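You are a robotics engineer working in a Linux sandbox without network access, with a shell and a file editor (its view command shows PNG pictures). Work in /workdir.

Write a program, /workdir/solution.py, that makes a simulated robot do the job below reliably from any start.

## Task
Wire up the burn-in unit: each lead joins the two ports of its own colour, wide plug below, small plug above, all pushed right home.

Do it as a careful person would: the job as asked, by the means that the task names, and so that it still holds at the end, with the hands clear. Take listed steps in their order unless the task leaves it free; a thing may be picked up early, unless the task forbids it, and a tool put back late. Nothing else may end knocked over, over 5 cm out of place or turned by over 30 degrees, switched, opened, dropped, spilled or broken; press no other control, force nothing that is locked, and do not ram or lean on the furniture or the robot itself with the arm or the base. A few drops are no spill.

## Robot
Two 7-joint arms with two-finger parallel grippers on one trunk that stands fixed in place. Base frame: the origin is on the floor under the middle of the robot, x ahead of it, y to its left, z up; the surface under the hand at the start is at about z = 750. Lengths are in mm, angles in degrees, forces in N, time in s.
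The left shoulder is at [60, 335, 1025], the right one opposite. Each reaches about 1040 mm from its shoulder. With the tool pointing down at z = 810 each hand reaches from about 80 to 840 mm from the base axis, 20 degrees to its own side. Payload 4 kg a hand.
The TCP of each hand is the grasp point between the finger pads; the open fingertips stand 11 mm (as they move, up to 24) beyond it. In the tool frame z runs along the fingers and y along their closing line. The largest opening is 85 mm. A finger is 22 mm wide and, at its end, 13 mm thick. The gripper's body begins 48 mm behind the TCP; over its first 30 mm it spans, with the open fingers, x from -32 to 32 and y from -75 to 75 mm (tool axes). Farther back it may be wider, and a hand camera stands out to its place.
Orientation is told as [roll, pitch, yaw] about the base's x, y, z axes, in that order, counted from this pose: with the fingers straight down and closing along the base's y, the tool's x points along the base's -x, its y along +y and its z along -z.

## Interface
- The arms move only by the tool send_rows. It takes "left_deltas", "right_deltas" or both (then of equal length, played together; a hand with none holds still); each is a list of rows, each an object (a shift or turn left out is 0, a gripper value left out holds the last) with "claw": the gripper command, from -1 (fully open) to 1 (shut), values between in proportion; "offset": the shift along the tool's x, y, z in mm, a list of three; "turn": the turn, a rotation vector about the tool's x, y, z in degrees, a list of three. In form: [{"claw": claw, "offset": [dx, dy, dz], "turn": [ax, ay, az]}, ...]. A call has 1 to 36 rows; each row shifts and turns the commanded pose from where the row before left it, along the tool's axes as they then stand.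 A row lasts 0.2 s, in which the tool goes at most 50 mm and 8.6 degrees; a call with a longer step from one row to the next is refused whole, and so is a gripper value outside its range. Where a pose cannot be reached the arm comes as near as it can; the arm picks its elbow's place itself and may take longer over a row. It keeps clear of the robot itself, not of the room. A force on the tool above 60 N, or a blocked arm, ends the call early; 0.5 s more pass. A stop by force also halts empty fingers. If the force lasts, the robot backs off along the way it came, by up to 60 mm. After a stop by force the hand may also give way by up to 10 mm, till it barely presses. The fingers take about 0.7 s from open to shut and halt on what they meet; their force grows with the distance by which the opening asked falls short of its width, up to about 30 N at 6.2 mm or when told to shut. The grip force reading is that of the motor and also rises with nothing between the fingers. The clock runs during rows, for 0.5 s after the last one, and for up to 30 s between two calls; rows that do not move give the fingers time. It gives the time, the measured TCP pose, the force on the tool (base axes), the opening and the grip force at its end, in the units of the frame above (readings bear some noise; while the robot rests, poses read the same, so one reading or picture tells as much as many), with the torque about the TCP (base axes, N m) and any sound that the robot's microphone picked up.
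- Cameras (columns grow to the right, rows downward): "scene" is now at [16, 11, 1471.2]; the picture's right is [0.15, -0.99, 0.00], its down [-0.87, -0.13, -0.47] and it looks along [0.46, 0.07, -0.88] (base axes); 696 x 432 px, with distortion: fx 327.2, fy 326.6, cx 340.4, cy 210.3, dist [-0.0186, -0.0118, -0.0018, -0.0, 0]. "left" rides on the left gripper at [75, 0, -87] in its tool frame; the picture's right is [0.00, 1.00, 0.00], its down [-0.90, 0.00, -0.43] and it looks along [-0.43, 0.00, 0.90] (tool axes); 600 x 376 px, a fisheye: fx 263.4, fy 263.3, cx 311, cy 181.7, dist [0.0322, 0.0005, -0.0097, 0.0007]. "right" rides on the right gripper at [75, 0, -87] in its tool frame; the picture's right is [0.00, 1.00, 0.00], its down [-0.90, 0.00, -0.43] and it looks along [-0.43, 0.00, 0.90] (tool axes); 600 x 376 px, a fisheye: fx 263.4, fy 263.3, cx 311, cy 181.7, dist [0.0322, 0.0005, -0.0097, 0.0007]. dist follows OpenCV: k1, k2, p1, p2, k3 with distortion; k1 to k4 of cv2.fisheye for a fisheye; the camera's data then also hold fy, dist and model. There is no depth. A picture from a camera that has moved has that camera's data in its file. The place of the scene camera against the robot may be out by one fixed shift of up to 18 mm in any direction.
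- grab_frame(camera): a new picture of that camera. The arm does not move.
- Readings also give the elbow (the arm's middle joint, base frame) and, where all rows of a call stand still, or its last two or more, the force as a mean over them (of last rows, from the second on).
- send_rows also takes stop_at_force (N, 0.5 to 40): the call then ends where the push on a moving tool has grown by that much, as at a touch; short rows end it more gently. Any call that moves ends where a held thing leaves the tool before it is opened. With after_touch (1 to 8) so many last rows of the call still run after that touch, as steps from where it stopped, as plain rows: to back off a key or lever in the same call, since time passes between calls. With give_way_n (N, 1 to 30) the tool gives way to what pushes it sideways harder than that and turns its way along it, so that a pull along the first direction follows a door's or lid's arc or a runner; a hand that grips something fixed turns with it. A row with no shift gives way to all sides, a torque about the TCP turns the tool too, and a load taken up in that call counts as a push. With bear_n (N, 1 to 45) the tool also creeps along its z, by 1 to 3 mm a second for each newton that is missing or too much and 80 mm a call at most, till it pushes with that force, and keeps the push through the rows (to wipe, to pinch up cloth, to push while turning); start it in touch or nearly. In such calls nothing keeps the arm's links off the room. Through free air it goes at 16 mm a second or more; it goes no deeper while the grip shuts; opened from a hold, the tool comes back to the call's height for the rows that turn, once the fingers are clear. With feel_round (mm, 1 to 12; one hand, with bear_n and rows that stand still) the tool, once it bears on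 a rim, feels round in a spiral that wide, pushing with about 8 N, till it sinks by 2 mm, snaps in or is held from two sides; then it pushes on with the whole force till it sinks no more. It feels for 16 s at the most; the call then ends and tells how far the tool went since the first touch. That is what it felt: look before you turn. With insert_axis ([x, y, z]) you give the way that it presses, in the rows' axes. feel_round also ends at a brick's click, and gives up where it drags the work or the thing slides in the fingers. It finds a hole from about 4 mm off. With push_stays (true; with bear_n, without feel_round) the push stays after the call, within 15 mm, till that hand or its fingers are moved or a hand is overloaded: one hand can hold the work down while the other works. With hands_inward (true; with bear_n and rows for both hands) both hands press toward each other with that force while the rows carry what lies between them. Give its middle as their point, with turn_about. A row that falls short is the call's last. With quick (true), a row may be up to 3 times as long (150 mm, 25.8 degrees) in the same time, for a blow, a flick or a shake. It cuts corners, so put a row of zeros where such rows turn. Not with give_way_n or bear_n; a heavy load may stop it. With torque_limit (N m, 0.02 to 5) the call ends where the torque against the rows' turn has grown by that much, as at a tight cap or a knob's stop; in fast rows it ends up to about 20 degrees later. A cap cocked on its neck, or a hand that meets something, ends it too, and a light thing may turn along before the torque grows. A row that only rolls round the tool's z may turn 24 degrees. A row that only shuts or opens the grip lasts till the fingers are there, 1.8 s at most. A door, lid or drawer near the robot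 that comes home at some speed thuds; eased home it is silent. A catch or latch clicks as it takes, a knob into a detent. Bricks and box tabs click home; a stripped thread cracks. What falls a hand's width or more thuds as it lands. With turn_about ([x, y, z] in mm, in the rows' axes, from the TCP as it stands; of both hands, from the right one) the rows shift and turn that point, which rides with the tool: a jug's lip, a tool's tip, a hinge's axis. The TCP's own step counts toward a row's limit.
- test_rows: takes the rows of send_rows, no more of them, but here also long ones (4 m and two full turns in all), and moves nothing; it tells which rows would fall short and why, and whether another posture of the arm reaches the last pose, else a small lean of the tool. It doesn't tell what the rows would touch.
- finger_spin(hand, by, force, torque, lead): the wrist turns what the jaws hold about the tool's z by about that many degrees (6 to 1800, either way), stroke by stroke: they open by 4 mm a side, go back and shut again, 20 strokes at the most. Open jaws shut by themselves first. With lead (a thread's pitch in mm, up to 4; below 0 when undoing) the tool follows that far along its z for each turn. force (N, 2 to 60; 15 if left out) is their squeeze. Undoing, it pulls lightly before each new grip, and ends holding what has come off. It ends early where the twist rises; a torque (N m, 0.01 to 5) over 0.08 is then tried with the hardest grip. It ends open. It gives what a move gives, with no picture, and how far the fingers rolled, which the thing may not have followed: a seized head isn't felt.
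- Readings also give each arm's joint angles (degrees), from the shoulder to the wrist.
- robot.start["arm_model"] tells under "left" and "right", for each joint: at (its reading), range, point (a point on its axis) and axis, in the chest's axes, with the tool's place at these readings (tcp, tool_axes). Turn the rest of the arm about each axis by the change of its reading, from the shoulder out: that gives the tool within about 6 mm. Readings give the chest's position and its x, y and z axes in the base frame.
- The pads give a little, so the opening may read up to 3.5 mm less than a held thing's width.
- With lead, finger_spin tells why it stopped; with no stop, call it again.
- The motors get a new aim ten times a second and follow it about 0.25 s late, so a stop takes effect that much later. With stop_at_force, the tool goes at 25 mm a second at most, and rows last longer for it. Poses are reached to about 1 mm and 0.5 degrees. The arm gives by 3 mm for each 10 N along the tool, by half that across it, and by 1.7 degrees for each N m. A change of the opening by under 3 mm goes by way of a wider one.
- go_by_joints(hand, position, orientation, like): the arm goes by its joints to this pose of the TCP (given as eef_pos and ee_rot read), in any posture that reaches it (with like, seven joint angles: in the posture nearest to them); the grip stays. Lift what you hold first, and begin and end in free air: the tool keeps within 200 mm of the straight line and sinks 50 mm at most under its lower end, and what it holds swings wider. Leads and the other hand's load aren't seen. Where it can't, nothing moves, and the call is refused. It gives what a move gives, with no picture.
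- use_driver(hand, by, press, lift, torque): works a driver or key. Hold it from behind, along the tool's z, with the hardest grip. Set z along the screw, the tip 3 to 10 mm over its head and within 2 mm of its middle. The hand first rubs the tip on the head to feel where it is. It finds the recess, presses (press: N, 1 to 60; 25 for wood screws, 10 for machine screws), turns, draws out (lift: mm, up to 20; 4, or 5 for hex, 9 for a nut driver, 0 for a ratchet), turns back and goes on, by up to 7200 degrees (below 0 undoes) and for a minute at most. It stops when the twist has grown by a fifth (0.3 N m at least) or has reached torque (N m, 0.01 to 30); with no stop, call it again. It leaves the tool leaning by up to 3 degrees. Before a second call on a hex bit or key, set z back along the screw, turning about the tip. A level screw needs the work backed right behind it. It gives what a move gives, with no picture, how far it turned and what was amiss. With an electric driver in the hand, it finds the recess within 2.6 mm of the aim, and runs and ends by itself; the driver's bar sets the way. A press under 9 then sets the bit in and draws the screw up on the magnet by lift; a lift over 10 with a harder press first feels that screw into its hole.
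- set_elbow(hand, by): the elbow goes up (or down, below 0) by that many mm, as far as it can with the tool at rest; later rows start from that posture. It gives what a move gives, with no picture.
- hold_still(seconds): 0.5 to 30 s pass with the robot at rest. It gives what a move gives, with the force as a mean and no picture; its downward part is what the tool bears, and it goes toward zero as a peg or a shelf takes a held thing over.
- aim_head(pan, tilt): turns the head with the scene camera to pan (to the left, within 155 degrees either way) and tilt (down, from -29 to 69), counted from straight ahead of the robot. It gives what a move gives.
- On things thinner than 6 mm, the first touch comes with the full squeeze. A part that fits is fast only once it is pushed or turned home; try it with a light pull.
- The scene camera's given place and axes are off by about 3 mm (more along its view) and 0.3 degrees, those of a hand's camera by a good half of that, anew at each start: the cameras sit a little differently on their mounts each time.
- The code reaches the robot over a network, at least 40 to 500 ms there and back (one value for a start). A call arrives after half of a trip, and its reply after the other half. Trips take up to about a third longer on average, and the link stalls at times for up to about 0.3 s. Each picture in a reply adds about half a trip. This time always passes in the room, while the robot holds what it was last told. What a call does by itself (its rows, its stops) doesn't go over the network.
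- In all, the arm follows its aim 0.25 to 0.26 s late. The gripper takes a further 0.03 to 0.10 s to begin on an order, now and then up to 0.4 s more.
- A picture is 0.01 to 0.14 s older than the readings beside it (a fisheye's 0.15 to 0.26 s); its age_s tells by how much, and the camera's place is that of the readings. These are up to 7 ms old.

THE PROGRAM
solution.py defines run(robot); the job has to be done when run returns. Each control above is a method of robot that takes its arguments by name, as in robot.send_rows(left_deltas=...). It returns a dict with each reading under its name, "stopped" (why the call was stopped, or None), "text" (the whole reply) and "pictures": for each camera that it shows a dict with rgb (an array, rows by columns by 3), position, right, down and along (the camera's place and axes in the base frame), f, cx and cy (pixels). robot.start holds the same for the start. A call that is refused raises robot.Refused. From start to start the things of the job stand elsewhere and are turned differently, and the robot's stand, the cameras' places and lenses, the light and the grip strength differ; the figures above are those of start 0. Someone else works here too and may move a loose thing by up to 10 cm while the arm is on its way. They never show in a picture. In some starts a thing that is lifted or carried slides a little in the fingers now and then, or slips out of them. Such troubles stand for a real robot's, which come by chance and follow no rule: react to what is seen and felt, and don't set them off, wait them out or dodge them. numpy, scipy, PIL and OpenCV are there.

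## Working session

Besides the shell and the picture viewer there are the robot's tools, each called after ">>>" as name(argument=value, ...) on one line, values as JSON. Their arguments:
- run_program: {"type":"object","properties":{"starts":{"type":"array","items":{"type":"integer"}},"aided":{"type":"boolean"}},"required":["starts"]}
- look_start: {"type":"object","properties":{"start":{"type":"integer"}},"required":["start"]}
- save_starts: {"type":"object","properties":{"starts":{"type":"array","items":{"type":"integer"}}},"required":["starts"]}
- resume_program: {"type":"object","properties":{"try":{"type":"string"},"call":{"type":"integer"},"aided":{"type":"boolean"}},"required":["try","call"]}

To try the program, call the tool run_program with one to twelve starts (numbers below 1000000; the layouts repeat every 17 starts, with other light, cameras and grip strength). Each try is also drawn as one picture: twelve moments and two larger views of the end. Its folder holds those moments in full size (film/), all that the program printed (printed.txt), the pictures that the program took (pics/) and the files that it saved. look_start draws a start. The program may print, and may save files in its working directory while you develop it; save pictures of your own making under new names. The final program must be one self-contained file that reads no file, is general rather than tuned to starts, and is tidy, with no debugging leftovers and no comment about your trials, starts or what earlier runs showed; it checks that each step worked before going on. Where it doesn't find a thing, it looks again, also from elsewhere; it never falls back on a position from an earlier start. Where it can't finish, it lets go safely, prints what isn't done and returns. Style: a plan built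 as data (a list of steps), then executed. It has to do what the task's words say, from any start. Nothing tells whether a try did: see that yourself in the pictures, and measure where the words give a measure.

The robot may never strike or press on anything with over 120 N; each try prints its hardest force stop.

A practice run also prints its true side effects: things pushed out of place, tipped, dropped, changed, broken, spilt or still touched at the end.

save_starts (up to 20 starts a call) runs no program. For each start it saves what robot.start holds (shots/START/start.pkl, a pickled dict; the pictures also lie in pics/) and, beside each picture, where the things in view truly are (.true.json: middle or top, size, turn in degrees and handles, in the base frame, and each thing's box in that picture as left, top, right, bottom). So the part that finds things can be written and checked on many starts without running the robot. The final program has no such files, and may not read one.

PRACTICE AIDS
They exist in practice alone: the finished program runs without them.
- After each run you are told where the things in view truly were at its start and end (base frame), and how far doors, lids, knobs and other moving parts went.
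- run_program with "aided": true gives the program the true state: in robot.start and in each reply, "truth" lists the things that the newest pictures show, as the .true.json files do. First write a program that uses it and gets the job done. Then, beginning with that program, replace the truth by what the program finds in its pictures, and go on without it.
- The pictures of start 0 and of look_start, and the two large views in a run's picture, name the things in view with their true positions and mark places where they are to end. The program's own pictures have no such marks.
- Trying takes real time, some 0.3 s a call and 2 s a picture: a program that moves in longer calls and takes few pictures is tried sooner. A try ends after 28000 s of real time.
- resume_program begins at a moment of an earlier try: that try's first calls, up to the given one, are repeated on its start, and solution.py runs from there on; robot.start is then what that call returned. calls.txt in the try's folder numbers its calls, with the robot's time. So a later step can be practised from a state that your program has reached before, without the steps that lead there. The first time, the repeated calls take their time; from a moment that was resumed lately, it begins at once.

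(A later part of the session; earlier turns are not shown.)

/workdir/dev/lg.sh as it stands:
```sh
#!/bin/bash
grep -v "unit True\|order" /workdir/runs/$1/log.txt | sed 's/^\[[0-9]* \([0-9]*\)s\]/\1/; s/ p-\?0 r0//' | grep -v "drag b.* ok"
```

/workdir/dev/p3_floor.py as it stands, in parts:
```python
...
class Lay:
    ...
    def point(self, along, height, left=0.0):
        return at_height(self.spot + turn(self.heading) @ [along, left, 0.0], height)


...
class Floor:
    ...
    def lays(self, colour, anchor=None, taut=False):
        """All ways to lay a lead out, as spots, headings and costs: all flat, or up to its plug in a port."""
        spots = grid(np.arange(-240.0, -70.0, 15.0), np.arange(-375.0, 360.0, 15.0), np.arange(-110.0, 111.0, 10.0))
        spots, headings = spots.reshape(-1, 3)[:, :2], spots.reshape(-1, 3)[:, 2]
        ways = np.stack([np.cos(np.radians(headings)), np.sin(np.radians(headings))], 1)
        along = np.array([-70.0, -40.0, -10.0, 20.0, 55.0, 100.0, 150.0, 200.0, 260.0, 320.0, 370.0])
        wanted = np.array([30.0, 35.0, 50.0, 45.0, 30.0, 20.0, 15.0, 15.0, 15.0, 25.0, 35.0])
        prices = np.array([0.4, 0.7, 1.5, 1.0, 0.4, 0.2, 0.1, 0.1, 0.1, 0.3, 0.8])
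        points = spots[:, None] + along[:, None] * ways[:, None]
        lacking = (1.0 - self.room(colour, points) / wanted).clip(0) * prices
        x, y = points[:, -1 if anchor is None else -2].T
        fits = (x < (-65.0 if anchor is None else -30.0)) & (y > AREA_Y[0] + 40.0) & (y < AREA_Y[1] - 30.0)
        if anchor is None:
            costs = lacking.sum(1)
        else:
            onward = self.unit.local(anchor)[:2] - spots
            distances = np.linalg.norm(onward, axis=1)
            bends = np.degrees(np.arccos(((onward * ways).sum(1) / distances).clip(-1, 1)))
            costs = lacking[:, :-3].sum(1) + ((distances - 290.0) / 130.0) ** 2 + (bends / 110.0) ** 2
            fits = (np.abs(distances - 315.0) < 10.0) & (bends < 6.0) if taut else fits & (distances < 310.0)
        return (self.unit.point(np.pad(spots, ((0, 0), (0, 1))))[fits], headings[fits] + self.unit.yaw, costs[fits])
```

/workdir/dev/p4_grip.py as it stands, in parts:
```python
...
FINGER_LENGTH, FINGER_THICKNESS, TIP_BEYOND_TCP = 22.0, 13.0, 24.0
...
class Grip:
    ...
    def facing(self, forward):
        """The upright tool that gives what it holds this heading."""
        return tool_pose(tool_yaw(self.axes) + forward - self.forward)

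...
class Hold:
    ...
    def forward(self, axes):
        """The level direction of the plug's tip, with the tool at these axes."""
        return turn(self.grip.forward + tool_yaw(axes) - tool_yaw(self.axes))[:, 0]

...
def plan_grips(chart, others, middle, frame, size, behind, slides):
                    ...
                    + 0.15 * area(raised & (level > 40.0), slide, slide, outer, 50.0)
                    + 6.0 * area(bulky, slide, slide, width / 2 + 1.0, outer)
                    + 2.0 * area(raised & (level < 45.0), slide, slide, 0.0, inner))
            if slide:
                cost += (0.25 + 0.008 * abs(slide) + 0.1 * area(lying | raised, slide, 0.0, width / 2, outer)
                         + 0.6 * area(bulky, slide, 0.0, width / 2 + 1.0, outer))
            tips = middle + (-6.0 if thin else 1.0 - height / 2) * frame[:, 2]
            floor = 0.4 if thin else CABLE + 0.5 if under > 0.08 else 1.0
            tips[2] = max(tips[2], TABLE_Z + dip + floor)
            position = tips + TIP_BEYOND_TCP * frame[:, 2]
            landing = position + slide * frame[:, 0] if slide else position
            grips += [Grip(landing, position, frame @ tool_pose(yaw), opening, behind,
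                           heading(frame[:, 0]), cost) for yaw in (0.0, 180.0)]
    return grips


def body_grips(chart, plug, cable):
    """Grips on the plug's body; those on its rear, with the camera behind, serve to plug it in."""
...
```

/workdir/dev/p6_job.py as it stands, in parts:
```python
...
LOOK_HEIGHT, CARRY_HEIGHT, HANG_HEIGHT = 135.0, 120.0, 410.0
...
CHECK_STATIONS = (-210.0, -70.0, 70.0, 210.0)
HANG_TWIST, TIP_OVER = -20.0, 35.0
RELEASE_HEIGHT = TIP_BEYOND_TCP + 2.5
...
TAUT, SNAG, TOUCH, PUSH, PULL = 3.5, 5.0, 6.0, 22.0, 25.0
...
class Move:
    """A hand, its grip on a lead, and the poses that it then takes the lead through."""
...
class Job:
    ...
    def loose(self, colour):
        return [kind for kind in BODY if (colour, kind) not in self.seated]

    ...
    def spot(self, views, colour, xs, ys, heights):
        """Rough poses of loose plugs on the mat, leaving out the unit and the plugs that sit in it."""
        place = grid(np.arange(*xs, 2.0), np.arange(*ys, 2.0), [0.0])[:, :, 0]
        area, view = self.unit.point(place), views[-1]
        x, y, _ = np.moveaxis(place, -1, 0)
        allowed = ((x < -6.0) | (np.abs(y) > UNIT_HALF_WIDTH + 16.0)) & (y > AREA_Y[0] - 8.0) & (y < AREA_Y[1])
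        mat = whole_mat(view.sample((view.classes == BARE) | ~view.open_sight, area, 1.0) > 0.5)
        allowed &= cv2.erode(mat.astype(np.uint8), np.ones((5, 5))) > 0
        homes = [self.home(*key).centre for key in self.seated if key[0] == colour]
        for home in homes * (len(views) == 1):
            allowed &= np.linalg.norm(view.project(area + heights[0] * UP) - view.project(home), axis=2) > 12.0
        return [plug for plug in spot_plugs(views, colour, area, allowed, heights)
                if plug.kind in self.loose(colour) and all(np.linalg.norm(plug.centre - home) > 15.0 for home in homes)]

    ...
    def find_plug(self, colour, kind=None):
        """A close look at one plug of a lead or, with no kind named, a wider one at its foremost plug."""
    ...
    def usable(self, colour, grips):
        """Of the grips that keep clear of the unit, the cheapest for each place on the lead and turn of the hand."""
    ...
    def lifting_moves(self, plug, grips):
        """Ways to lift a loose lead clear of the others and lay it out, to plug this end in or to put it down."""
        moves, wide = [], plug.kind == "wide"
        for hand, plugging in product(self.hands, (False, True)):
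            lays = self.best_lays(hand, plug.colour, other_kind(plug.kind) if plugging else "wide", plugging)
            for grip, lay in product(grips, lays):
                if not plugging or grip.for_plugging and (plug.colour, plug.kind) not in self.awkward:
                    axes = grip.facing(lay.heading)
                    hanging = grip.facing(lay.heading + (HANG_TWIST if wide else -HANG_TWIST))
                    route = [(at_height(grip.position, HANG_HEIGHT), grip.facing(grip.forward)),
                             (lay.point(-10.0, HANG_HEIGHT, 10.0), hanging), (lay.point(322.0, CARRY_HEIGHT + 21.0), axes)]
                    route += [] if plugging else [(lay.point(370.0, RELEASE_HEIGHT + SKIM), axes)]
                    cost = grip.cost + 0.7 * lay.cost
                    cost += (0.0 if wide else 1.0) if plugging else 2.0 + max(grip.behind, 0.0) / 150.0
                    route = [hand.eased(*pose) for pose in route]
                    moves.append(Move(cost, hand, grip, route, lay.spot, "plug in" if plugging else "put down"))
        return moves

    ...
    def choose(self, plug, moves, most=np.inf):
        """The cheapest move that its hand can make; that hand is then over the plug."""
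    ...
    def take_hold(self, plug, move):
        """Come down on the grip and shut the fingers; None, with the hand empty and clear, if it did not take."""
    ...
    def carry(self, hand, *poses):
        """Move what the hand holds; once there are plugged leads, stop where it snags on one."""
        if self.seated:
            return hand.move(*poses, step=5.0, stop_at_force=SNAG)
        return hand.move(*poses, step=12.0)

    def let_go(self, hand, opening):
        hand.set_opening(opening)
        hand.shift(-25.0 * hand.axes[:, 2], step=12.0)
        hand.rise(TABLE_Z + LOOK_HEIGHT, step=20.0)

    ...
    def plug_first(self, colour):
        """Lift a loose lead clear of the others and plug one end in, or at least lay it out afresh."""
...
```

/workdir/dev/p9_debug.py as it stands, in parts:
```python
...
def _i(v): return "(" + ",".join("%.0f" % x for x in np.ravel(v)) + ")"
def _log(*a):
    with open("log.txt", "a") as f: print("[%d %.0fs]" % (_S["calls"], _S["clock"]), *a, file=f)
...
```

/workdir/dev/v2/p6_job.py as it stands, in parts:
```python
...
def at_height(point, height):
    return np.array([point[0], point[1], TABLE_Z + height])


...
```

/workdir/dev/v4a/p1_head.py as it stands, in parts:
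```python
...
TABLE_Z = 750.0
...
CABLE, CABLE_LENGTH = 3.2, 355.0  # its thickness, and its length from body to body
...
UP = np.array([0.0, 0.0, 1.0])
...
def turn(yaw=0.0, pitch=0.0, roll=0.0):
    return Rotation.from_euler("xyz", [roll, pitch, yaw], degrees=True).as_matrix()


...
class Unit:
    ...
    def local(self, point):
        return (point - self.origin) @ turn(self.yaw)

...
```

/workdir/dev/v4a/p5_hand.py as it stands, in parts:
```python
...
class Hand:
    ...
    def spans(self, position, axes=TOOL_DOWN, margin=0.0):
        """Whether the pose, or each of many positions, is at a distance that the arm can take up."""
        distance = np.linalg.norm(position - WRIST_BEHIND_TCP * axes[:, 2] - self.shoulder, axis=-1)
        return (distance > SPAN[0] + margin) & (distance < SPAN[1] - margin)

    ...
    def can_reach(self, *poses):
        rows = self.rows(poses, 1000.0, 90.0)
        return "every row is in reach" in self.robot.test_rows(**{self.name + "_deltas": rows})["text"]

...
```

```bash
cd /workdir; for s in 60 61 62 63 68 72 73 76; do echo "== $s"; dev/lg.sh 022_start$s | grep -A7 -B1 "STRETCH" | grep -v "nothing\|NO MOVE\|stretched at\|! " | sed -E 's/ \| (0\.[0-9]):[^|]*//g' | cut -c1-200; done
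```

```text
== 60
455 ex7 yel s (-115,296,9) y75 p7 r83 | l STRETCH b-8 sl18 z4 c0.5 >(-90,345) h100 C2.0 ok w6.7
474       T tip 0 | end:(-98,355) a-109 t90 z0-13
528 ex8 yel s (-100,352,9) y71 p2 r82 | l STRETCH b42 c0.0 >(-90,345) h100 C2.3 ok w2.1
546       T tip 0 | end:(-92,368) a-93 t90 z0-13
603 ex9 yel s (-92,365,9) y86 p1 r89 | l STRETCH b26 c0.0 >(-105,345) h100 C2.5 ok w1.9
622       T tip 0 | end:(-108,371) a-83 t90 z0-13
678 ex10 yel s (-108,368,8) y95 p2 r89 | l STRETCH b34 c0.0 >(-195,315) h120 C2.8 ok w2.1
698       T tip 0 | end:(-212,341) a10 t95 z3-17
756 ex11 yel s (-211,336,12) y108 p1 r89 | r STRETCH b4 sl-12 z7 c0.5 >(-195,300) h120 C2.8 ok w6.7
775       T tip 35 | end:(-214,335) a-6 t94 z2-16
840 ex12 yel s (-213,331,9) y107 p1 r89 | r STRETCH b50 c0.0 >(-240,270) h130 C3.0 FAIL w-1.0
928       T twist -25 | hang:(-261,-26) a-175 t6 z20-48| 0.3:(-272,-13) a-155 t53 z-3-23| 1.0:(-261,-2) a-177 t90 z0-7 | c:(-262,-2) a-174 t90 z0-7 | c:(-262,-2) a-175 t90 z0-7 | end:(-262,-2) a-175 t
928     UNPLUG yellow wide True back in w16.3
973 ex13 yel s (-261,2,5) y-115 p3 r-3 | l plug b4 sl-12 z3 c0.7 ok w12.1
1052 ex14 bla w (-117,260,4) y3 | l lay b4 c0.0 >(-75,-195) h90 C0.2 ok w16.3
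1130       T twist 25 | hang:(-57,-255) a-146 t4 z31-60| 0.3:(-58,-238) a-151 t37 z-2-24| 1.0:(-55,-207) a-172 t90 z0-10 | c:(-55,-179) a-165 t90 z0-8 | c:(-54,-177) a-164 t90 z0-7 | end:(-54,-176) a-
== 61
== 62
== 63
== 68
506 ex9 yel s (-148,-205,8) y-101 p8 r-19 | r STRETCH b-8 z4 c0.1 >(-120,-270) h-110 C0.3 ok w14.2
526       T tip 0 | end:(-127,-305) a75 t89 z0-14
587 ex10 yel s (-123,-302,7) y-108 p7 r-89 | l STRETCH b26 c0.0 >(-105,-270) h-100 C0.6 ok w1.6
606       T tip 35 | end:(-111,-307) a-113 t89 z0-14
686 ex11 yel s (-110,-304,8) y-102 p5 r86 | r STRETCH b26 c0.0 >(-105,-270) h-100 C1.0 ok w2.0
705       T tip 0 | end:(-110,-307) a-108 t89 z0-14
746 ex12 yel s (-109,-304,8) y-103 p2 r-14 | l plug b4 z6 c0.3 ok w6.7
884       T twist -45 | hang:(-54,343) a124 t4 z22-50| 0.3:(-52,338) a137 t57 z-3-24| 1.0:(-56,314) a170 t90 z0-12 | c:(-59,313) a168 t90 z0-14 | c:(-66,314) a168 t90 z0-7 | end:(-66,314) a168 t90 z0-
== 72
979 ex16 bla s (-115,-195,4) y-87 p5 r59 | r STRETCH b4 c0.0 >(-105,-195) h-100 C0.3 ok w7.0
1002       T tip 35 | c:(-114,-232) a83 t89 z18-32 | end:(-104,-235) a-112 t79 z-1-18
1036 ex17 bla s (-97,-233,5) y-104 p12 r-4 | r plug b4 z4 c0.3 ok w12.4
1122 ex18 whi w (-157,233,4) y-3 | l lay b4 c0.0 >(-225,60) h60 C0.1 ok w15.9
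1200       T twist -45 | hang:(-293,43) a142 t3 z11-39| 0.3:(-299,95) a143 t7 z-68--39| 1.0:(-322,124) a151 t21 z-80--52 | c:(-317,125) a145 t17 z-86--57 | c:(-315,142) a-160 t13 z-113--83 | end:(-326
== 73
== 76
597 ex10 bla s (-201,298,5) y153 p4 r-4 sc0.58 | r STRETCH b58 c0.0 >(-75,-210) h-100 C1.5 ok w2.1
637       T tip 0 | end:(-75,-238) a-90 t90 z0-7
664 ex11 bla s (-74,-234,3) y-88 | r plug b4 c0.0 ok w12.6
745 ex13 whi s (-170,111,3) y-7 | l LIFT b26 c0.1 >(-105,300) h-100 C2.3 ok w2.3
807       T twist 0 | hang:(-97,327) a97 t4 z15-49| 0.3:(-106,319) a144 t71 z-2-16| 1.0:(-104,312) a177 t90 z0-8 | end:(-106,296) a-179 t90 z0-8
859 ex14 whi w (-106,292,4) y80 | l lay b4 c0.0 >(-75,-60) h90 C0.6 ok w16.0
933       T twist -25 | hang:(-103,-23) a175 t27 z9-40| 0.3:(-103,-23) a175 t28 z9-40| 1.0:(-103,-23) a175 t27 z9-40 | c:(-108,-10) a-130 t85 z-1-11 | c:(-107,-10) a-131 t83 z-1-9 | end:(-107,-9) a-13
--
1180 ex17 red s (-221,-19,8) y-121 p3 r-84 | r STRETCH b-8 z3 c0.0 >(-240,-60) h-130 C1.2 ok w6.7
1197       T tip 0 | end:(-251,-86) a-129 t90 z0-11
1233 ex18 red s (-247,-84,3) y-128 | l plug b4 c0.3 ok w12.5
1317 ex19 ora w (-132,59,4) y-2 | l lay b4 sl-30 c1.0 >(-210,180) h-60 C1.1 ok w16.1
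1381       T twist 25 | hang:(-254,206) a-135 t4 z19-47| 0.3:(-245,202) a-140 t44 z-2-22| 1.0:(-235,174) a-170 t90 z0-10 | c:(-235,173) a-172 t90 z0-9 | c:(-253,174) a-166 t90 z0-7 | end:(-255,173) a-
```

```bash
cd /workdir; cat > dev/t_tw.py <<'E'
import re,glob,sys
rows=[]
for d in sorted(glob.glob('runs/%s_*'%sys.argv[1])):
    last=None
    for l in open(d+'/log.txt'):
        m=re.search(r'ex\d+ (\w+) (\w) .*\| (\w) (lay|LIFT) b(-?\d+).*>\((-?\d+),(-?\d+)\) h(-?\d+)',l)
        if m: last=m
        if ' T twist' in l and last and 'hang' in l:
            tw=int(re.search(r'twist (-?\d+)',l).group(1))
            a=re.search(r'hang:\S+ a(-?\d+)',l)
            e=re.findall(r'(\S+):\S+ a(-?\d+) t(\d+) z(-?\d+)-(\d+)',l)
            if not a or not e: continue
            az=(int(a.group(1))+360)%360-180
            rows.append((last.group(4),last.group(2),int(last.group(8))>0,tw,az,d[-2:],last.group(1),last.group(8),last.group(6),last.group(7),' '.join('%s:%s/%s'%(x[0],x[2],x[4]) for x in e[3:])))
            last=None
for r in sorted(rows): print(*r)
E
python3 dev/t_tw.py 022
```

```text
LIFT s False 0 -83 76 whi -100 -105 300 0.6:90/8 1.0:90/8 end:90/8
LIFT s False 25 -120 75 whi -100 -105 285 0.6:90/8 1.0:90/8 end:91/9
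LIFT s False 25 -48 72 bla -90 -105 180 0.6:90/8 1.0:90/8 end:90/8
LIFT s True -25 -52 57 ora 110 -75 -75 0.6:90/8 1.0:90/8 end:90/8
LIFT s True 25 -78 75 ora 110 -75 -195 0.6:80/12 end:90/8
lay w False -45 -39 57 yel -80 -90 300 0.6:83/16 1.0:80/10 c:90/7 c:90/7 end:90/7
lay w False -45 -27 68 ora -70 -225 180 0.6:72/19 1.0:90/12 c:90/7 c:90/7 end:90/7
lay w False -45 -27 75 yel -100 -75 300 0.6:72/18 1.0:90/11 c:90/9 c:90/7 end:90/7
lay w False -45 -24 63 yel -80 -105 300 0.6:70/19 1.0:90/12 c:90/9 c:90/7 end:90/7
lay w False -45 -14 72 yel -80 -90 285 0.6:70/17 1.0:90/7 c:90/7 c:90/7 end:90/7
lay w False -45 155 73 whi -60 -225 195 0.6:62/17 1.0:90/7 c:90/7 c:90/7 end:90/7
lay w False -25 -18 63 bla -60 -210 300 0.6:71/19 1.0:90/14 c:83/15 c:88/13 end:90/8
lay w False -25 36 57 bla -90 -105 300 0.6:67/14 1.0:90/7 c:90/7 c:90/7 c:90/7 c:89/11 end:90/7
lay w False -25 115 60 yel -90 -75 330 0.6:16/27 1.0:86/15 c:84/15 c:85/15 end:85/15
lay w False 0 16 63 ora -60 -210 195 0.6:75/16 1.0:77/11 c:85/8 c:90/7 end:90/7
lay w False 0 16 73 red -70 -210 300 0.6:71/16 1.0:90/11 c:90/7 c:90/7 end:90/7
lay w False 25 30 65 bla -80 -90 300 0.6:77/15 1.0:90/13 c:90/12 c:90/12 end:90/7
lay w False 25 45 76 ora -60 -210 180 0.6:79/12 1.0:90/10 c:90/9 c:90/7 end:90/7
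lay w False 25 58 61 yel -90 -75 315 0.6:74/12 1.0:90/10 c:90/7 c:90/7 end:90/7
lay w False 25 72 61 ora -60 -210 210 0.6:81/10 1.0:90/7 c:90/7 c:90/7 end:90/7
lay w False 25 105 76 bla -80 -120 300 0.6:70/18 1.0:79/12 c:90/11 c:90/11 end:83/9
lay w False 45 -104 60 ora -70 -195 210 0.6:86/14 1.0:90/13 c:90/13 c:85/14 end:90/11
lay w False 45 51 62 ora -60 -210 195 0.6:79/14 1.0:90/7 c:90/7 c:90/7 end:90/7
lay w False 45 60 72 red -70 -225 300 0.6:76/14 1.0:90/13 c:88/8 c:90/7 end:90/7
lay w False 45 65 62 yel -80 -90 300 0.6:73/13 1.0:90/11 c:90/10 c:90/7 end:90/7
lay w False 45 66 73 yel -80 -90 300 0.6:71/13 1.0:90/11 c:90/11 c:92/11 c:90/10 c:90/7 end:87/8
lay w False 45 69 73 ora -60 -195 210 0.6:81/11 1.0:90/9 c:90/7 c:90/7 end:90/7
lay w True -45 -48 76 yel 90 -75 -225 0.6:83/17 1.0:90/13 c:90/11 c:89/7 end:89/7
lay w True -45 -38 72 whi 60 -225 60 
lay w True -45 -34 68 whi 90 -75 -60 0.6:82/16 1.0:90/9 c:90/11 c:86/8 end:86/8
lay w True -45 -32 68 yel 80 -90 -210 0.6:72/19 1.0:90/12 c:83/16 c:85/15 end:85/14
lay w True -45 -31 75 ora 80 -90 -285 0.6:73/18 1.0:78/18 c:77/19 c:76/19 end:77/19
lay w True -45 -31 75 red 60 -210 -60 0.6:71/19 1.0:90/12 c:90/12 c:90/7 end:90/7
lay w True -45 -21 60 whi 80 -225 15 0.6:81/14 1.0:90/8 c:90/7 c:90/7 end:90/7
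lay w True -45 12 64 yel 100 -75 -225 0.6:66/15 1.0:88/7 c:88/8 c:90/13 end:90/14
lay w True -25 -114 65 yel 90 -75 -270 0.6:86/15 1.0:90/8 c:90/8 c:90/9 end:90/8
lay w True -25 -60 72 bla 80 -90 -180 0.6:78/16 1.0:90/13 c:90/13 c:90/13 end:90/12
lay w True -25 -31 75 whi 60 -195 -15 0.6:90/14 1.0:90/12 c:90/13 c:86/8 end:87/8
lay w True -25 -26 65 whi 60 -210 15 0.6:74/19 1.0:90/14 c:88/14 c:90/7 end:90/7
lay w True -25 -21 68 bla 80 -90 -195 0.6:71/20 1.0:86/15 c:81/16 c:84/16 end:90/7
lay w True -25 -12 63 whi 100 -75 -60 0.6:80/24 1.0:90/12 c:88/13 c:84/9 end:85/9
lay w True -25 -11 61 bla 60 -225 -45 0.6:75/16 1.0:90/11 c:90/8 c:89/7 end:89/7
lay w True -25 -11 68 red 110 -75 -120 0.6:73/17 1.0:90/12 c:85/12 c:87/8 end:88/8
lay w True -25 -11 76 red 60 -195 -30 0.6:69/17 1.0:90/11 c:89/13 c:88/15 end:89/14
lay w True -25 -9 57 red 110 -75 -90 0.6:72/17 1.0:90/11 c:90/10 c:90/7 end:90/7
lay w True -25 -5 76 whi 90 -75 -60 0.6:28/40 1.0:27/40 c:85/11 c:83/9 end:83/9
lay w True -25 3 64 whi 70 -225 60 0.6:30/81 1.0:28/81 c:29/81 c:61/17 end:61/17
lay w True -25 21 62 bla 90 -75 -195 0.6:90/8 1.0:90/7 c:90/7 c:90/7 end:90/7
lay w True 0 7 73 bla 90 -75 -195 0.6:77/15 1.0:90/12 c:89/11 c:86/8 end:86/8
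lay w True 0 14 60 red 70 -225 0 0.6:72/16 1.0:90/12 c:90/11 c:90/7 end:90/7
lay w True 0 14 62 whi 90 -195 -0 0.6:77/15 1.0:90/11 c:90/10 c:89/7 end:89/7
lay w True 25 9 73 yel 80 -90 -255 0.6:66/18 1.0:90/10 c:90/9 c:90/7 end:90/7
lay w True 25 34 60 bla 90 -75 -195 0.6:76/14 1.0:90/10 c:90/8 c:90/7 end:90/7
lay w True 25 39 57 whi 100 -75 -60 0.6:79/14 1.0:90/10 c:90/9 c:90/7 end:90/7
lay w True 25 39 65 red 70 -225 15 0.6:75/14 1.0:90/12 c:90/10 c:90/7 end:90/7
lay w True 25 40 61 red 60 -210 -45 0.6:76/14 1.0:90/11 c:90/11 c:89/7 end:89/7
lay w True 25 42 63 red 100 -75 -60 0.6:73/15 1.0:90/11 c:90/10 c:90/7 end:90/7
lay w True 25 46 75 bla 80 -90 -150 0.6:81/12 1.0:90/7 c:90/7 c:90/7 end:90/7
lay w True 45 -44 57 bla 110 -75 -90 0.6:32/29 1.0:72/19 c:79/16 c:83/17 end:90/7
lay w True 45 60 62 red 70 -210 -0 0.6:76/14 1.0:90/12 c:90/10 c:90/7 end:90/7
lay w True 45 61 72 ora 80 -90 -300 0.6:78/11 1.0:90/7 c:90/7 c:90/7 end:90/7
lay w True 45 64 61 whi 60 -195 -15 0.6:83/11 1.0:90/10 c:90/11 c:88/8 end:88/8
lay w True 45 64 64 bla 90 -75 -195 0.6:84/11 1.0:90/13 c:90/12 c:90/7 end:90/7
```

```bash
cd /workdir; cat dev/p3_plug.py dev/p2_cal.py dev/p3_cable.py
```

```text
# ---------------------------------------------------------------- the plugs

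@dataclass
class Plug:
    """A plug's body: its middle, and axes with x towards the tip and y across its width."""
    colour: str
    kind: str
    centre: np.ndarray
    axes: np.ndarray
    score: float = 0.0

    @property
    def yaw(self):
        return heading(self.axes[:, 0])

    @property
    def pitch(self):
        return -float(np.degrees(np.arcsin(self.axes[2, 0])))

    @property
    def roll(self):
        return float(np.degrees(np.arctan2(self.axes[2, 1], self.axes[2, 2])) + 90.0) % 180.0 - 90.0

    def point(self, local):
        return self.centre + np.asarray(local, float) @ self.axes.T


def plug_template(length, width, shell):
    """Points of a plug seen from above: where its colour must show, must not, and where metal is."""
    half = length / 2
    body = grid(np.linspace(1.5 - half, half - 1.5, 7), np.linspace(1.3 - width / 2, width / 2 - 1.3, 4))
    tail = grid(-half - np.array([2.0, 4.0, 6.0, 8.0, 10.0, 13.0]), [0.0])
    sides = grid(np.linspace(1.5 - half, half - 1.5, 6), [-width / 2 - 1.7, width / 2 + 1.7])
    ends = np.concatenate([grid([-half - 3, -half - 7], [-5.5, 5.5]).reshape(-1, 2),
                           grid([half + shell + 3, half + shell + 6], [-1.5, 1.5]).reshape(-1, 2)])
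    metal = grid([half + 2.5, half + shell - 2], [-2.0, 0.0, 2.0])
    ahead = grid(half + shell + np.array([6.0, 10.0, 14.0]), [-3.0, 0.0, 3.0])
    behind = grid(-half - np.array([6.0, 12.0, 18.0]), [-4.0, 4.0])
    return [part.reshape(-1, 2) for part in (body, tail, sides, ends, metal, ahead, behind)]


def spot_plugs(views, colour, area, allowed, heights):
    """Rough poses of whatever looks like a plug of this colour at the area's allowed points, best first."""
    index = NAMES.index(colour)
    own = [np.where(v.open_sight, np.where(v.classes == index, 1.0, 0.35 * (v.classes != BARE)), np.nan) for v in views]
    grey = [np.where(v.open_sight, (v.classes >= NAMES.index("white")) & (v.classes != BARE), np.nan) for v in views]

    def evidence(images, points):
        values = np.array([v.sample(image, points, np.nan) for v, image in zip(views, images)])
        known = np.isfinite(values)
        mean = np.where(known, values, 0.0).sum(0) / np.maximum(known.sum(0), 1)
        return 0.5 * (mean + np.minimum(mean, np.where(known, values, 1.0).min(0)))

    disc = cv2.getStructuringElement(cv2.MORPH_ELLIPSE, (5, 5)).astype(np.float32)
    layers = np.array([cv2.filter2D(evidence(own, area + h * UP), -1, disc / disc.sum()) for h in heights])
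    layers = np.array([cv2.GaussianBlur(layer, (0, 0), 1.5) - 0.0008 * h for layer, h in zip(layers, heights)])
    blobs = layers.max(0) * allowed
    peaks = np.argwhere((blobs == maximum_filter(blobs, 7)) & (blobs > 0.48))
    peaks = sorted(map(tuple, peaks), key=lambda at: -blobs[at])[:12]

    yaws = np.arange(-180.0, 180.0, 7.5)
    spins = np.array([turn(yaw)[:2, :2] for yaw in yaws])
    shifts = grid(np.arange(-7, 7.1, 2), np.arange(-3, 3.1, 1.0)).reshape(-1, 2)
    patch = grid(np.arange(-45.0, 45.1, 0.5), np.arange(-45.0, 45.1, 0.5), [0.0])[:, :, 0]
    found = []
    for at in peaks:
        seed = area[at] + heights[layers[(slice(None), *at)].argmax()] * UP
        colours, metals = evidence(own, seed + patch), evidence(grey, seed + patch)
        for kind, roll in (("wide", 0), ("small", 0), ("wide", 90), ("small", 90)):
            parts = plug_template(BODY[kind][0], BODY[kind][2 if roll else 1], SHELL[kind][0])
            means = []
            for part, image in zip(parts, (colours, colours, colours, colours, metals, colours, colours)):
                xy = np.einsum("yij,spj->yspi", spins, shifts[:, None] + part)
                i, j = np.moveaxis(np.rint(2 * xy + 90).astype(int), -1, 0)
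                means.append(image[i, j].mean(-1))
            score = 1.3 * means[0] + 0.45 * means[1] - 0.8 * means[2] - 0.6 * means[3] + 0.25 * means[4] - 1.0
            score -= 2.0 * (np.maximum(means[5], means[6] - 0.1) - 0.6).clip(0)  # a strip of tape goes on where a plug ends
            y, s = np.unravel_index(score.argmax(), score.shape)
            centre = seed + np.append(spins[y] @ shifts[s], 0.0)
            found.append(Plug(colour, kind, centre, turn(yaws[y], 0.0, roll), score.max() - 0.12 * bool(roll)))
    return sorted((plug for plug in found if plug.score > 0.2), key=lambda plug: -plug.score)


BOX_CORNERS = grid([-0.5, 0.5], [-0.5, 0.5], [-0.5, 0.5]).reshape(8, 3)
BOX_FACES = np.array([[0, 1, 3, 2], [4, 6, 7, 5], [0, 4, 5, 1], [2, 3, 7, 6], [0, 2, 6, 4], [1, 5, 7, 3]])


def quad_cover(quads, pixels, blur):
    """How much of each pixel each quadrangle covers; those that face away cover nothing."""
    edges = np.roll(quads, -1, 1) - quads
    normals = edges[..., ::-1] * [1.0, -1.0] / (np.linalg.norm(edges, axis=2, keepdims=True) + 1e-9)
    inside = expit((normals @ pixels.T - (normals * quads).sum(-1, keepdims=True)) / blur)
    return (inside[:, 0] + inside[:, 2] - 1).clip(0) * (inside[:, 1] + inside[:, 3] - 1).clip(0)


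def plug_outline(plug, view, swell=0.0):
    """The faces of body, shell and strain relief that the view shows, as pixel quadrangles."""
    body, shell = BODY[plug.kind] + swell, SHELL[plug.kind]
    eye = (view.centre - plug.centre) @ plug.axes
    facing = BOX_FACES[[0, 2, 4] + (eye > 0)]
    across = np.cross(eye, [1.0, 0.0, 0.0])
    across /= np.linalg.norm(across)
    root, end = np.array([-body[0] / 2, 0, 0]), np.array([-body[0] / 2 - RELIEF_LENGTH, 0, 0])
    relief = [root + 2.6 * across, end + 2.0 * across, end - 2.0 * across, root - 2.6 * across]
    quads = np.concatenate([(BOX_CORNERS * body)[facing],
                            (BOX_CORNERS * shell + [(body[0] + shell[0]) / 2, 0, 0])[facing], [relief]])
    return view.project(plug.point(quads))


def fit_plug(guesses, views, free=(True,) * 6):
    """Fit each guess to the views' pixels; the best fit, scored by the share of pixels it explains."""
    index = NAMES.index(guesses[0].colour)
    along_mat = np.outer(MAT, MAT) / (MAT @ MAT)
    whiten = np.eye(3) - 0.55 * along_mat
    crops = []
    for view in views:
        region = np.zeros(view.classes.shape, np.uint8)
        for guess in guesses:
            cv2.fillConvexPoly(region, cv2.convexHull(plug_outline(guess, view).reshape(-1, 2).astype(np.int32)), 1)
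        region = (cv2.dilate(region, np.ones((7, 7))) > 0) & view.open_sight
        foreign = cv2.morphologyEx(((view.classes < NAMES.index("white")) & (view.classes != index)).astype(np.uint8),
                                   cv2.MORPH_OPEN, np.ones((2, 2)))
        region &= cv2.dilate(foreign, np.ones((3, 3))) == 0
        own = region & (view.classes == index)
        if own.sum() > 30:
            behind = region & (view.classes == BARE)
            behind = behind if behind.sum() > 30 else region & ~own
            crops.append((view, np.argwhere(region)[:, ::-1].astype(float), view.balanced[region] @ whiten,
                          np.median(view.balanced[own], 0) @ whiten, np.median(view.balanced[behind], 0) @ whiten))
    if not crops:
        return None
    metal = np.full(3, 120.0) @ whiten

    def errors(plug, x):
        out = []
        for (view, pixels, seen, own, behind), shift in zip(crops, x[9:].reshape(-1, 2)):
            cover = quad_cover(plug_outline(plug, view, x[6:9] - 0.4) + shift, pixels, 0.42)
            body = cover[:3].sum(0).clip(0, 1)
            relief = cover[6] * (1 - cover[1:3].sum(0).clip(0, 1))
            shell = cover[3:6].sum(0).clip(0, 1) * (1 - body)
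            cover[0] *= 1 - relief
            bare = (1 - cover[:3].sum(0) - relief - shell).clip(0)
            shares = np.stack([*cover[:3], relief, shell, bare])
            tints = np.array([own, own, own, own, metal, behind])
            normal = (shares @ shares.T) * (tints @ tints.T)
            ridge = 3.0 * np.diag((tints * tints).sum(1))
            shades = np.linalg.solve(normal + ridge, ((shares @ seen) * tints).sum(1) + ridge.diagonal() * 0.85)
            shades = shades.clip([0.3, 0.3, 0.3, 0.6, 0.3, 0.6], [1.4, 1.4, 1.4, 1.4, 2.2, 1.4])
            miss = (seen - shares.T @ (shades[:, None] * tints)) / (0.22 * np.linalg.norm(own - behind) + 4.0)
            size = (miss * miss).sum(1, keepdims=True)
            out.append(miss / np.sqrt(1 + size))
        return np.concatenate(out)

    def moved(guess, x):
        x = x[:6] * free
        return Plug(guess.colour, guess.kind, guess.centre + guess.axes @ x[:3],
                    guess.axes @ Rotation.from_rotvec(x[3:], degrees=True).as_matrix())

    fits = []
    spread = np.array([4.0, 4.0, 4.0, 4.0, 3.0, 10.0, 0.4, 0.4, 0.4] + [0.25] * 2 * len(crops))
    for guess in guesses:
        x = least_squares(lambda x: np.append(errors(moved(guess, x), x), 0.5 * x / spread),
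                          np.zeros(len(spread)), x_scale=spread, method="lm", max_nfev=12 * len(spread), ftol=1e-3).x
        plug = moved(guess, x)
        plug.score = 1.0 - (errors(plug, x) ** 2).sum(1).mean()
        fits.append(plug)
    return max(fits, key=lambda plug: plug.score)


def lay_flat(plug):
    """Take a plug that is all but flat on the table as lying flat on it."""
    rest = TABLE_Z + BODY[plug.kind][2] / 2
    if plug.centre[2] < rest + 1.8 and abs(plug.pitch) < 7.0 and abs(plug.roll) < 15.0:
        return Plug(plug.colour, plug.kind, np.append(plug.centre[:2], rest), turn(plug.yaw), plug.score)
    return plug


def measure_seat(views, home):
    """How far a plug's rear stands out from its place when right home; infinite if the port is empty."""
    step = 0.25
    length, width, height = BODY[home.kind]
    outs, sides = np.arange(-3.0, 9.1, step), np.arange(-6.0, 6.1, step)
    shifts = grid(-outs, sides, [0.0])
    corner = np.array([[-length / 2, y, 0.0] for y in np.linspace(3.5, width / 2 - 1.0, 3)])
    flank = np.array([[x - length / 2, width / 2, 0.0] for x in (1.5, 3.0, 4.5, 6.0)])
    tint = np.array(COLOURS[home.colour]) / np.linalg.norm(COLOURS[home.colour])
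    strengths = []
    for view in views:
        eye = (view.centre - home.centre) @ home.axes
        likeness = view.balanced @ tint / (np.linalg.norm(view.balanced, axis=2) + 1.0)
        edges = []
        for points, outward in ((corner, [-1, 0, 0]), (flank, [0, 1, 0])):
            for mirror in ([1, 1, 1], [1, -1, 1]):
                edge, normal = points * mirror, np.multiply(outward, mirror)
                edge = shifts + edge + height / 2 * UP * np.sign((edge[0] - eye) @ normal)
                inside, outside = (home.point(edge + gap * normal) for gap in (-0.9, 0.9))
                contrast = np.linalg.norm(view.sample(view.balanced, inside) - view.sample(view.balanced, outside), axis=-1)
                edges.append((contrast * (view.sample(likeness, inside) > 0.95)).mean(-1))
        strengths.append(edges)
    edges = np.max(strengths, 0)
    score = np.sqrt(edges).sum(0)
    i, j = np.unravel_index(score.argmax(), score.shape)
    return outs[i] if np.sort(edges[:, i, j])[1] > 15.0 else np.inf


def measure_unit(albums, unit):
    """Fit the unit's place and each camera's seat on its mount to the labels; one album to a camera."""

    def unpack(x):
        return Unit(unit.origin + [x[0], x[1], 0.0], unit.yaw + x[2]), x[3:].reshape(-1, 6)

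    def errors(x):
        moved, fixes = unpack(x)
        return np.concatenate([View(picture, fixes[k]).project(moved.point(ports)) - pixels
                               for k, picture, ports, pixels in sightings]).ravel()

    spread = np.array([20.0, 20.0, 3.0] + [2.0, 2.0, 4.0, 0.2, 0.2, 0.2] * len(albums))
    x = np.zeros(len(spread))
    for reach in (12.0, 5.0, 3.0):
        moved, fixes = unpack(x)
        sightings = []
        for k, album in enumerate(albums):
            for picture in album:
                found = [(port, find_label(View(picture, fixes[k]), moved, port, reach)) for port in PORTS]
                found = [pair for pair in found if pair[1] is not None]
                if found:
                    sightings.append((k, picture, *map(np.array, zip(*found))))
            if sum(len(ports) for camera, _, ports, _ in sightings if camera == k) < 12:
                return None
        for scale in (reach / 2, 0.7):
            x = least_squares(lambda x: np.concatenate([errors(x), 0.5 * x / spread]), x,
                              loss="cauchy", f_scale=scale).x
    if (np.hypot(*errors(x).reshape(-1, 2).T) < 1.5).mean() < 0.7:
        return None
    return unpack(x)


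def read_port_colours(views, unit):
    """Which port of each row has which colour, from each label's shade against the face beside it."""
    slots = {}
    spots = grid([0.0], [-16.0, -12.0, 12.0, 16.0], [-8.0, 0.0, 8.0]).reshape(-1, 3)
    face = grid([0.0], [-25.0, -27.0], [-8.0, 0.0, 8.0]).reshape(-1, 3)
    wanted = np.log(np.array(list(COLOURS.values())) / 155.0)
    for kind, ports in zip(PORT_XZ, PORTS.reshape(2, 8, 3)):
        cost = np.zeros((8, 8))
        for i, port in enumerate(ports):
            label, beside = unit.point(port + spots), unit.point(port + face)
            shades = [np.median(view.sample(view.rgb, label), 0) / (np.median(view.sample(view.rgb, beside), 0) + 1)
                      for view in views if np.linalg.norm(view.centre - label[0]) < 320.0
                      and view.sample(view.open_sight, np.concatenate([label, beside])).min() > 0.9]
            if shades:
                cost[i] = np.linalg.norm(np.log(np.median(shades, 0) + 0.1) - wanted, axis=1)
        for i, j in zip(*linear_sum_assignment(cost)):
            slots[NAMES[j], kind] = int(i)
    return slots


# ---------------------------------------------------------------- the cables

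CELL, STRIDE = 1.5, 4.0


class Chart:
    """What lies around a place: the last view gives the colours, the others give the heights."""

    def __init__(self, views, unit, middle, half):
        self.eye = views[-1].centre
        steps = np.arange(-half, half, CELL)
        self.corner = np.array([middle[0] - half, middle[1] - half, TABLE_Z])
        plane = [middle[0], middle[1], TABLE_Z] + grid(steps, steps, [0.0])[:, :, 0]
        self.shares = np.array([views[-1].sample(strand, plane) for strand in views[-1].strands])
        self.shares[NAMES.index("black")] = (1.25 * self.shares[NAMES.index("black")] - 0.25).clip(0)
        self.heights = self.match_heights(views, plane)

        marked = self.shares.sum(0) > 0.4
        covered = views[-1].sample((views[-1].classes != BARE) & views[-1].open_sight, plane) > 0.5
        big = cv2.morphologyEx(covered.astype(np.uint8), cv2.MORPH_OPEN, np.ones((15, 15))) > 0
        thick = cv2.morphologyEx(marked.astype(np.uint8), cv2.MORPH_OPEN, np.ones((5, 5))) > 0
        points = self.lifted(plane, np.where(big, 8.0, self.heights))
        x, y, z = np.moveaxis(unit.local(points), -1, 0)
        keep = (marked | big) & ~(thick & (z < 2.5)) & ((x < -6.0) | (np.abs(y) > UNIT_HALF_WIDTH + 20.0))
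        self.points = points[keep]
        self.colours = np.where(big, OTHER, self.shares.argmax(0))[keep]
        self.bulky = (thick | big)[keep]

    def lifted(self, points, heights):
        """Points of the table, moved up their lines of sight to these heights."""
        return points + (self.eye - points) * (np.asarray(heights) / (self.eye[2] - TABLE_Z))[..., None]

    def match_heights(self, views, plane):
        levels = np.concatenate([np.arange(0.0, 12.0, 2.0), np.arange(12.0, 100.0, 3.5)])
        wanted = views[-1].sample(views[-1].ink, plane)
        size = np.abs(wanted).sum(-1)
        costs = []
        for level in levels:
            points, cost = self.lifted(plane, level), np.zeros_like(size)
            for view in views[:-1]:
                seen = view.sample(np.where(view.open_sight[..., None], view.ink, np.nan), points, np.nan)
                miss = np.minimum(np.abs(seen - wanted).sum(-1), size)
                cost += np.where(np.isnan(miss), 0.6 * size, miss)
            costs.append(cv2.GaussianBlur(cost + size * (0.002 * abs(level - 2.0)), (0, 0), 1.8))
        return levels[np.argmin(costs, 0)]

    def at(self, image, points):
        cells = np.moveaxis((points - self.corner)[..., :2] / CELL, -1, 0)
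        return map_coordinates(image, cells, order=1)

    def trace(self, plug, length):
        """The plug's cable, as points STRIDE apart from the back of its body, as far as it can be followed."""
        own = cv2.GaussianBlur(self.shares[NAMES.index(plug.colour)], (0, 0), 0.6)
        evidence = np.maximum(np.tanh(2.5 * own), 0.45 * np.tanh(2.5 * self.shares.sum(0)))
        root, tail = (self.eye + (point - self.eye) * (self.eye[2] - TABLE_Z) / (self.eye[2] - point[2])
                      for point in plug.point([[-BODY[plug.kind][0] / 2 - back, 0.0, 0.0] for back in (0.0, 10.0)]))
        bends = np.radians([-28.0, -17.0, -8.0, 0.0, 8.0, 17.0, 28.0])
        paths, angles, scores = root[None, None], np.radians([heading(tail - root)]), np.zeros(1)
        for _ in range(int(length / STRIDE)):
            angles = (angles[:, None] + bends).ravel()
            steps = STRIDE * np.stack([np.cos(angles), np.sin(angles), 0 * angles], 1)
            ends = np.repeat(paths[:, -1], len(bends), 0) + steps
            scores = ((scores[:, None] - 2.0 * bends ** 2).ravel()
                      + 0.5 * (self.at(evidence, ends) + self.at(evidence, ends - steps / 2)))
            order = np.argsort(-scores)
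            states = np.rint(np.column_stack([ends[order, :2] / 1.5, angles[order] / 0.2]))
            best = order[np.sort(np.unique(states, axis=0, return_index=True)[1])[:300]]
            paths = np.concatenate([paths[best // len(bends)], ends[best, None]], 1)
            angles, scores = angles[best], scores[best]
        found = self.at(own, paths[0]) > 0.2
        found[:3] = True
        steps = np.flatnonzero(found)
        last = steps[np.argmax(np.append(np.diff(steps), 99) > 9)]
        heights = np.interp(np.arange(last + 1), steps, self.at(self.heights, paths[0][steps]))
        return self.lifted(paths[0][:last + 1], median_filter(heights, 5, mode="nearest").clip(CABLE / 2))
```

```bash
cd /workdir; cat > dev/t_hang.py <<'E'
import re,glob,sys,numpy as np
def R(a): a=np.radians(a); return np.array([[np.cos(a),-np.sin(a)],[np.sin(a),np.cos(a)]])
rows=[]
for d in sorted(glob.glob('runs/%s_*'%sys.argv[1])):
    last=None
    for l in open(d+'/log.txt'):
        m=re.search(r'ex\d+ (\w+) (\w) .*\| (\w) (lay) b(-?\d+).*>\((-?\d+),(-?\d+)\) h(-?\d+)',l)
        if m: last=m
        if ' T twist' in l and last and 'hang' in l:
            tw=int(re.search(r'twist (-?\d+)',l).group(1))
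            a=re.search(r'hang:\((-?\d+),(-?\d+)\) a(-?\d+) t(\d+) z(-?\d+)',l); e=re.search(r'end:\((-?\d+),(-?\d+)\)',l)
            if a and e:
                h=int(last.group(8)); spot=np.array([int(last.group(6)),int(last.group(7))])
                tool=spot+R(h)@[-10,10]; p=np.array([int(a.group(1)),int(a.group(2))]); q=np.array([int(e.group(1)),int(e.group(2))])
                rows.append((tw,h,*(R(-h-tw)@(p-tool)).round(),int(a.group(5)),*(R(-h)@(p-spot)).round(),*(R(-h)@(q-spot)).round()))
            last=None
A=np.array(sorted(rows))
for tw in np.unique(A[:,0]):
    for s in (-1,1):
        B=A[(A[:,0]==tw)&(np.sign(A[:,1])==s)]
        if len(B): print(tw,s,len(B),'tool frame',np.median(B[:,2:5],0),B[:,2:5].std(0).round(),'hang',np.median(B[:,5:7],0),'end',np.median(B[:,7:],0),B[:,7:].std(0).round())
E
python3 dev/t_hang.py 022
```

```text
-45.0 -1 6 tool frame [-51.  -12.   22.5] [ 9.  3. 16.] hang [-54.5  37.5] end [-20.5  23. ] [12.  9.]
-45.0 1 8 tool frame [-50.    8.   20.5] [5. 8. 9.] hang [-41.  51.] end [16.5 38.5] [13. 33.]
-25.0 -1 4 tool frame [  3.5 -12.   19.5] [149.  58.  12.] hang [-17. -13.] end [  1.5 -10.5] [135.  26.]
-25.0 1 13 tool frame [-50.  -3.  17.] [51. 17. 16.] hang [-57.  26.] end [ 6. 16.] [35. 40.]
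0.0 -1 2 tool frame [-48.5 -15.   18. ] [6. 1. 3.] hang [-58.5  -5. ] end [-18.5   5. ] [2. 5.]
0.0 1 3 tool frame [-48.  -6.  19.] [5. 1. 3.] hang [-58.   4.] end [-3. -6.] [9. 1.]
25.0 -1 5 tool frame [-46. -20.  19.] [ 6. 19.  8.] hang [-44. -33.] end [-15. -38.] [ 5. 24.]
25.0 1 8 tool frame [-47.5  -5.   24.5] [118.  53.   9.] hang [-51. -14.] end [ 17.  -19.5] [90.  7.]
45.0 -1 6 tool frame [-54. -15.  23.] [ 6. 15.  5.] hang [-35.5 -36.5] end [ -8.5 -39.5] [12. 16.]
45.0 1 5 tool frame [-47. -11.  19.] [ 5.  4. 19.] hang [-34. -30.] end [  6. -34.] [24.  5.]
```

```bash
cd /workdir; mkdir -p dev/v4b; cp dev/p*.py dev/v4b/; python3 - <<'E'
import re
p='dev/p6_job.py'; s=open(p).read()
s=s.replace('HANG_TWIST, TIP_OVER = -20.0, 35.0','HANG_TWIST, TIP_OVER = 30.0, 35.0')
s=s.replace('''        moves, wide = [], plug.kind == "wide"
''','''        moves, wide = [], plug.kind == "wide"
        twist = HANG_TWIST if wide else -HANG_TWIST
        along, left, _ = turn(twist) @ [49.0, 10.0 if wide else -10.0, 0.0] - [55.0, 0.0, 0.0]
''')
s=s.replace('''                    hanging = grip.facing(lay.heading + (HANG_TWIST if wide else -HANG_TWIST))
''','')
s=s.replace('''(lay.point(-10.0, HANG_HEIGHT, 10.0), hanging), (lay.point(322.0, CARRY_HEIGHT + 21.0), axes)]''','''(lay.point(along, HANG_HEIGHT, left), grip.facing(lay.heading + twist)),
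                             (lay.point(322.0, CARRY_HEIGHT + 21.0), axes)]''')
s=s.replace('''        for home in homes * (len(views) == 1):
''','''        for home in homes:
            allowed &= np.linalg.norm(area - home, axis=2) < CABLE_LENGTH + 45.0
        for home in homes * (len(views) == 1):
''')
open(p,'w').write(s)
p='dev/p4_grip.py'; s=open(p).read()
s=s.replace('''            tips[2] = max(tips[2], TABLE_Z + dip + floor)
''','''            if tips[2] < TABLE_Z + dip + max(floor, 6.5):
                tips[2] = TABLE_Z + dip + floor
''')
open(p,'w').write(s)
p='dev/p3_floor.py'; s=open(p).read()
s=s.replace('''        if anchor is None:
            costs = lacking.sum(1)''','''        fits &= (points[:, 0, 0] > -268.0) | taut
        if anchor is None:
            costs = lacking.sum(1)''')
open(p,'w').write(s)
E
cat > dev/x8.py <<'E'

# ---- aided experiment: tipping a plug over
LIMIT = 1250
_rng = np.random.default_rng()
def _true(job, name):
    for cam in ("scene",):
        T = job.robot.grab_frame(camera=cam).get("truth") or []
        if isinstance(T, dict): T = [t for v in T.values() if isinstance(v, list) for t in v]
        t = [t for t in T if isinstance(t, dict) and t.get("name") == name]
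        if t:
            t = t[0]
            return t["foot_top_z"][1] - 750, "%s t%.0f z%.1f-%.1f" % (_i(job.unit.local(np.array(t["centre"]))[:2]), t.get("tilt", -1), t["foot_top_z"][0] - 750, t["foot_top_z"][1] - 750)
    return None, "-"
def trial(job, colour):
    global HANG_TWIST
    HANG_TWIST = float(_rng.choice([-50, -70, -90]))
    for _ in range(3):
        if len(job.loose(colour)) == 2: job.plug_first(colour)
    if job.loose(colour) != ["small"]: return
    name = colour + " small plug"
    top, text = _true(job, name); _log("   LAID twist", HANG_TWIST, text)
    for k in range(4):
        if top is not None and top < 8.5 and (k or _rng.random() < 0.5): break
        s = job.find_plug(colour, "small")
        if s is None: break
        plug = s.plug
        grips = job.usable(colour, body_grips(s.chart, plug, s.cable))
        move = job.choose(plug, [Move(g.cost + abs(g.behind) / 30, h, g, [(g.position + 30 * UP, g.axes)]) for g in grips for h in job.hands])
        if move is None: break
        hold = job.take_hold(plug, move)
        if hold is None: continue
        hand = move.hand; w = hand.width
        position, axes = hand.aim
        fw = hold.forward(axes)
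        away = -np.sign((np.cross(fw, UP)) @ job.unit.inward)
        x = job.unit.local(position)[0]
        sign = away if x > -175 else _rng.choice([-1, 1])
        if abs(w - 12.3) < 1.9 and top is not None and top > 8.5: angle = sign * 25.0
        else: angle = sign * float(_rng.choice([40, 58]))
        tipping = Rotation.from_rotvec(angle * fw, degrees=True).as_matrix()
        middle = position + (TIP_BEYOND_TCP - 4.0) * axes[:, 2]
        def pose(h): return at_height(middle, h) + tipping @ (position - middle), tipping @ axes
        low = 6.0 + 20.0 * abs(np.sin(np.radians(angle)))
        ok = hand.spans(*pose(35.0)) and hand.can_reach(pose(35.0), pose(low))
        if ok:
            job.carry(hand, (position + 30 * UP, axes)); job.carry(hand, pose(35.0))
            hand.move(pose(low), step=4.0, stop_at_force=TOUCH)
            held = _true(job, name)[1]
            job.let_go(hand, 18.0)
            hand.move((hand.position + 20 * UP, axes))
        else:
            held = "unreachable"; job.let_go(hand, hold.grip.opening)
        before = text
        top, text = _true(job, name)
        _log("   TIP %.0f w%.1f fit r%.0f | %s | held %s | after %s" % (angle, w, plug.roll, before, held, text))
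def build_plan(job):
    plan = []
    for colour in ["yellow", "black", "white", "red"]:
        plan += [(job.survey,), (lambda c: trial(job, c), colour)]
    return plan
E
dev/build.sh p9_debug.py x8.py && echo built
```

```text
built
```

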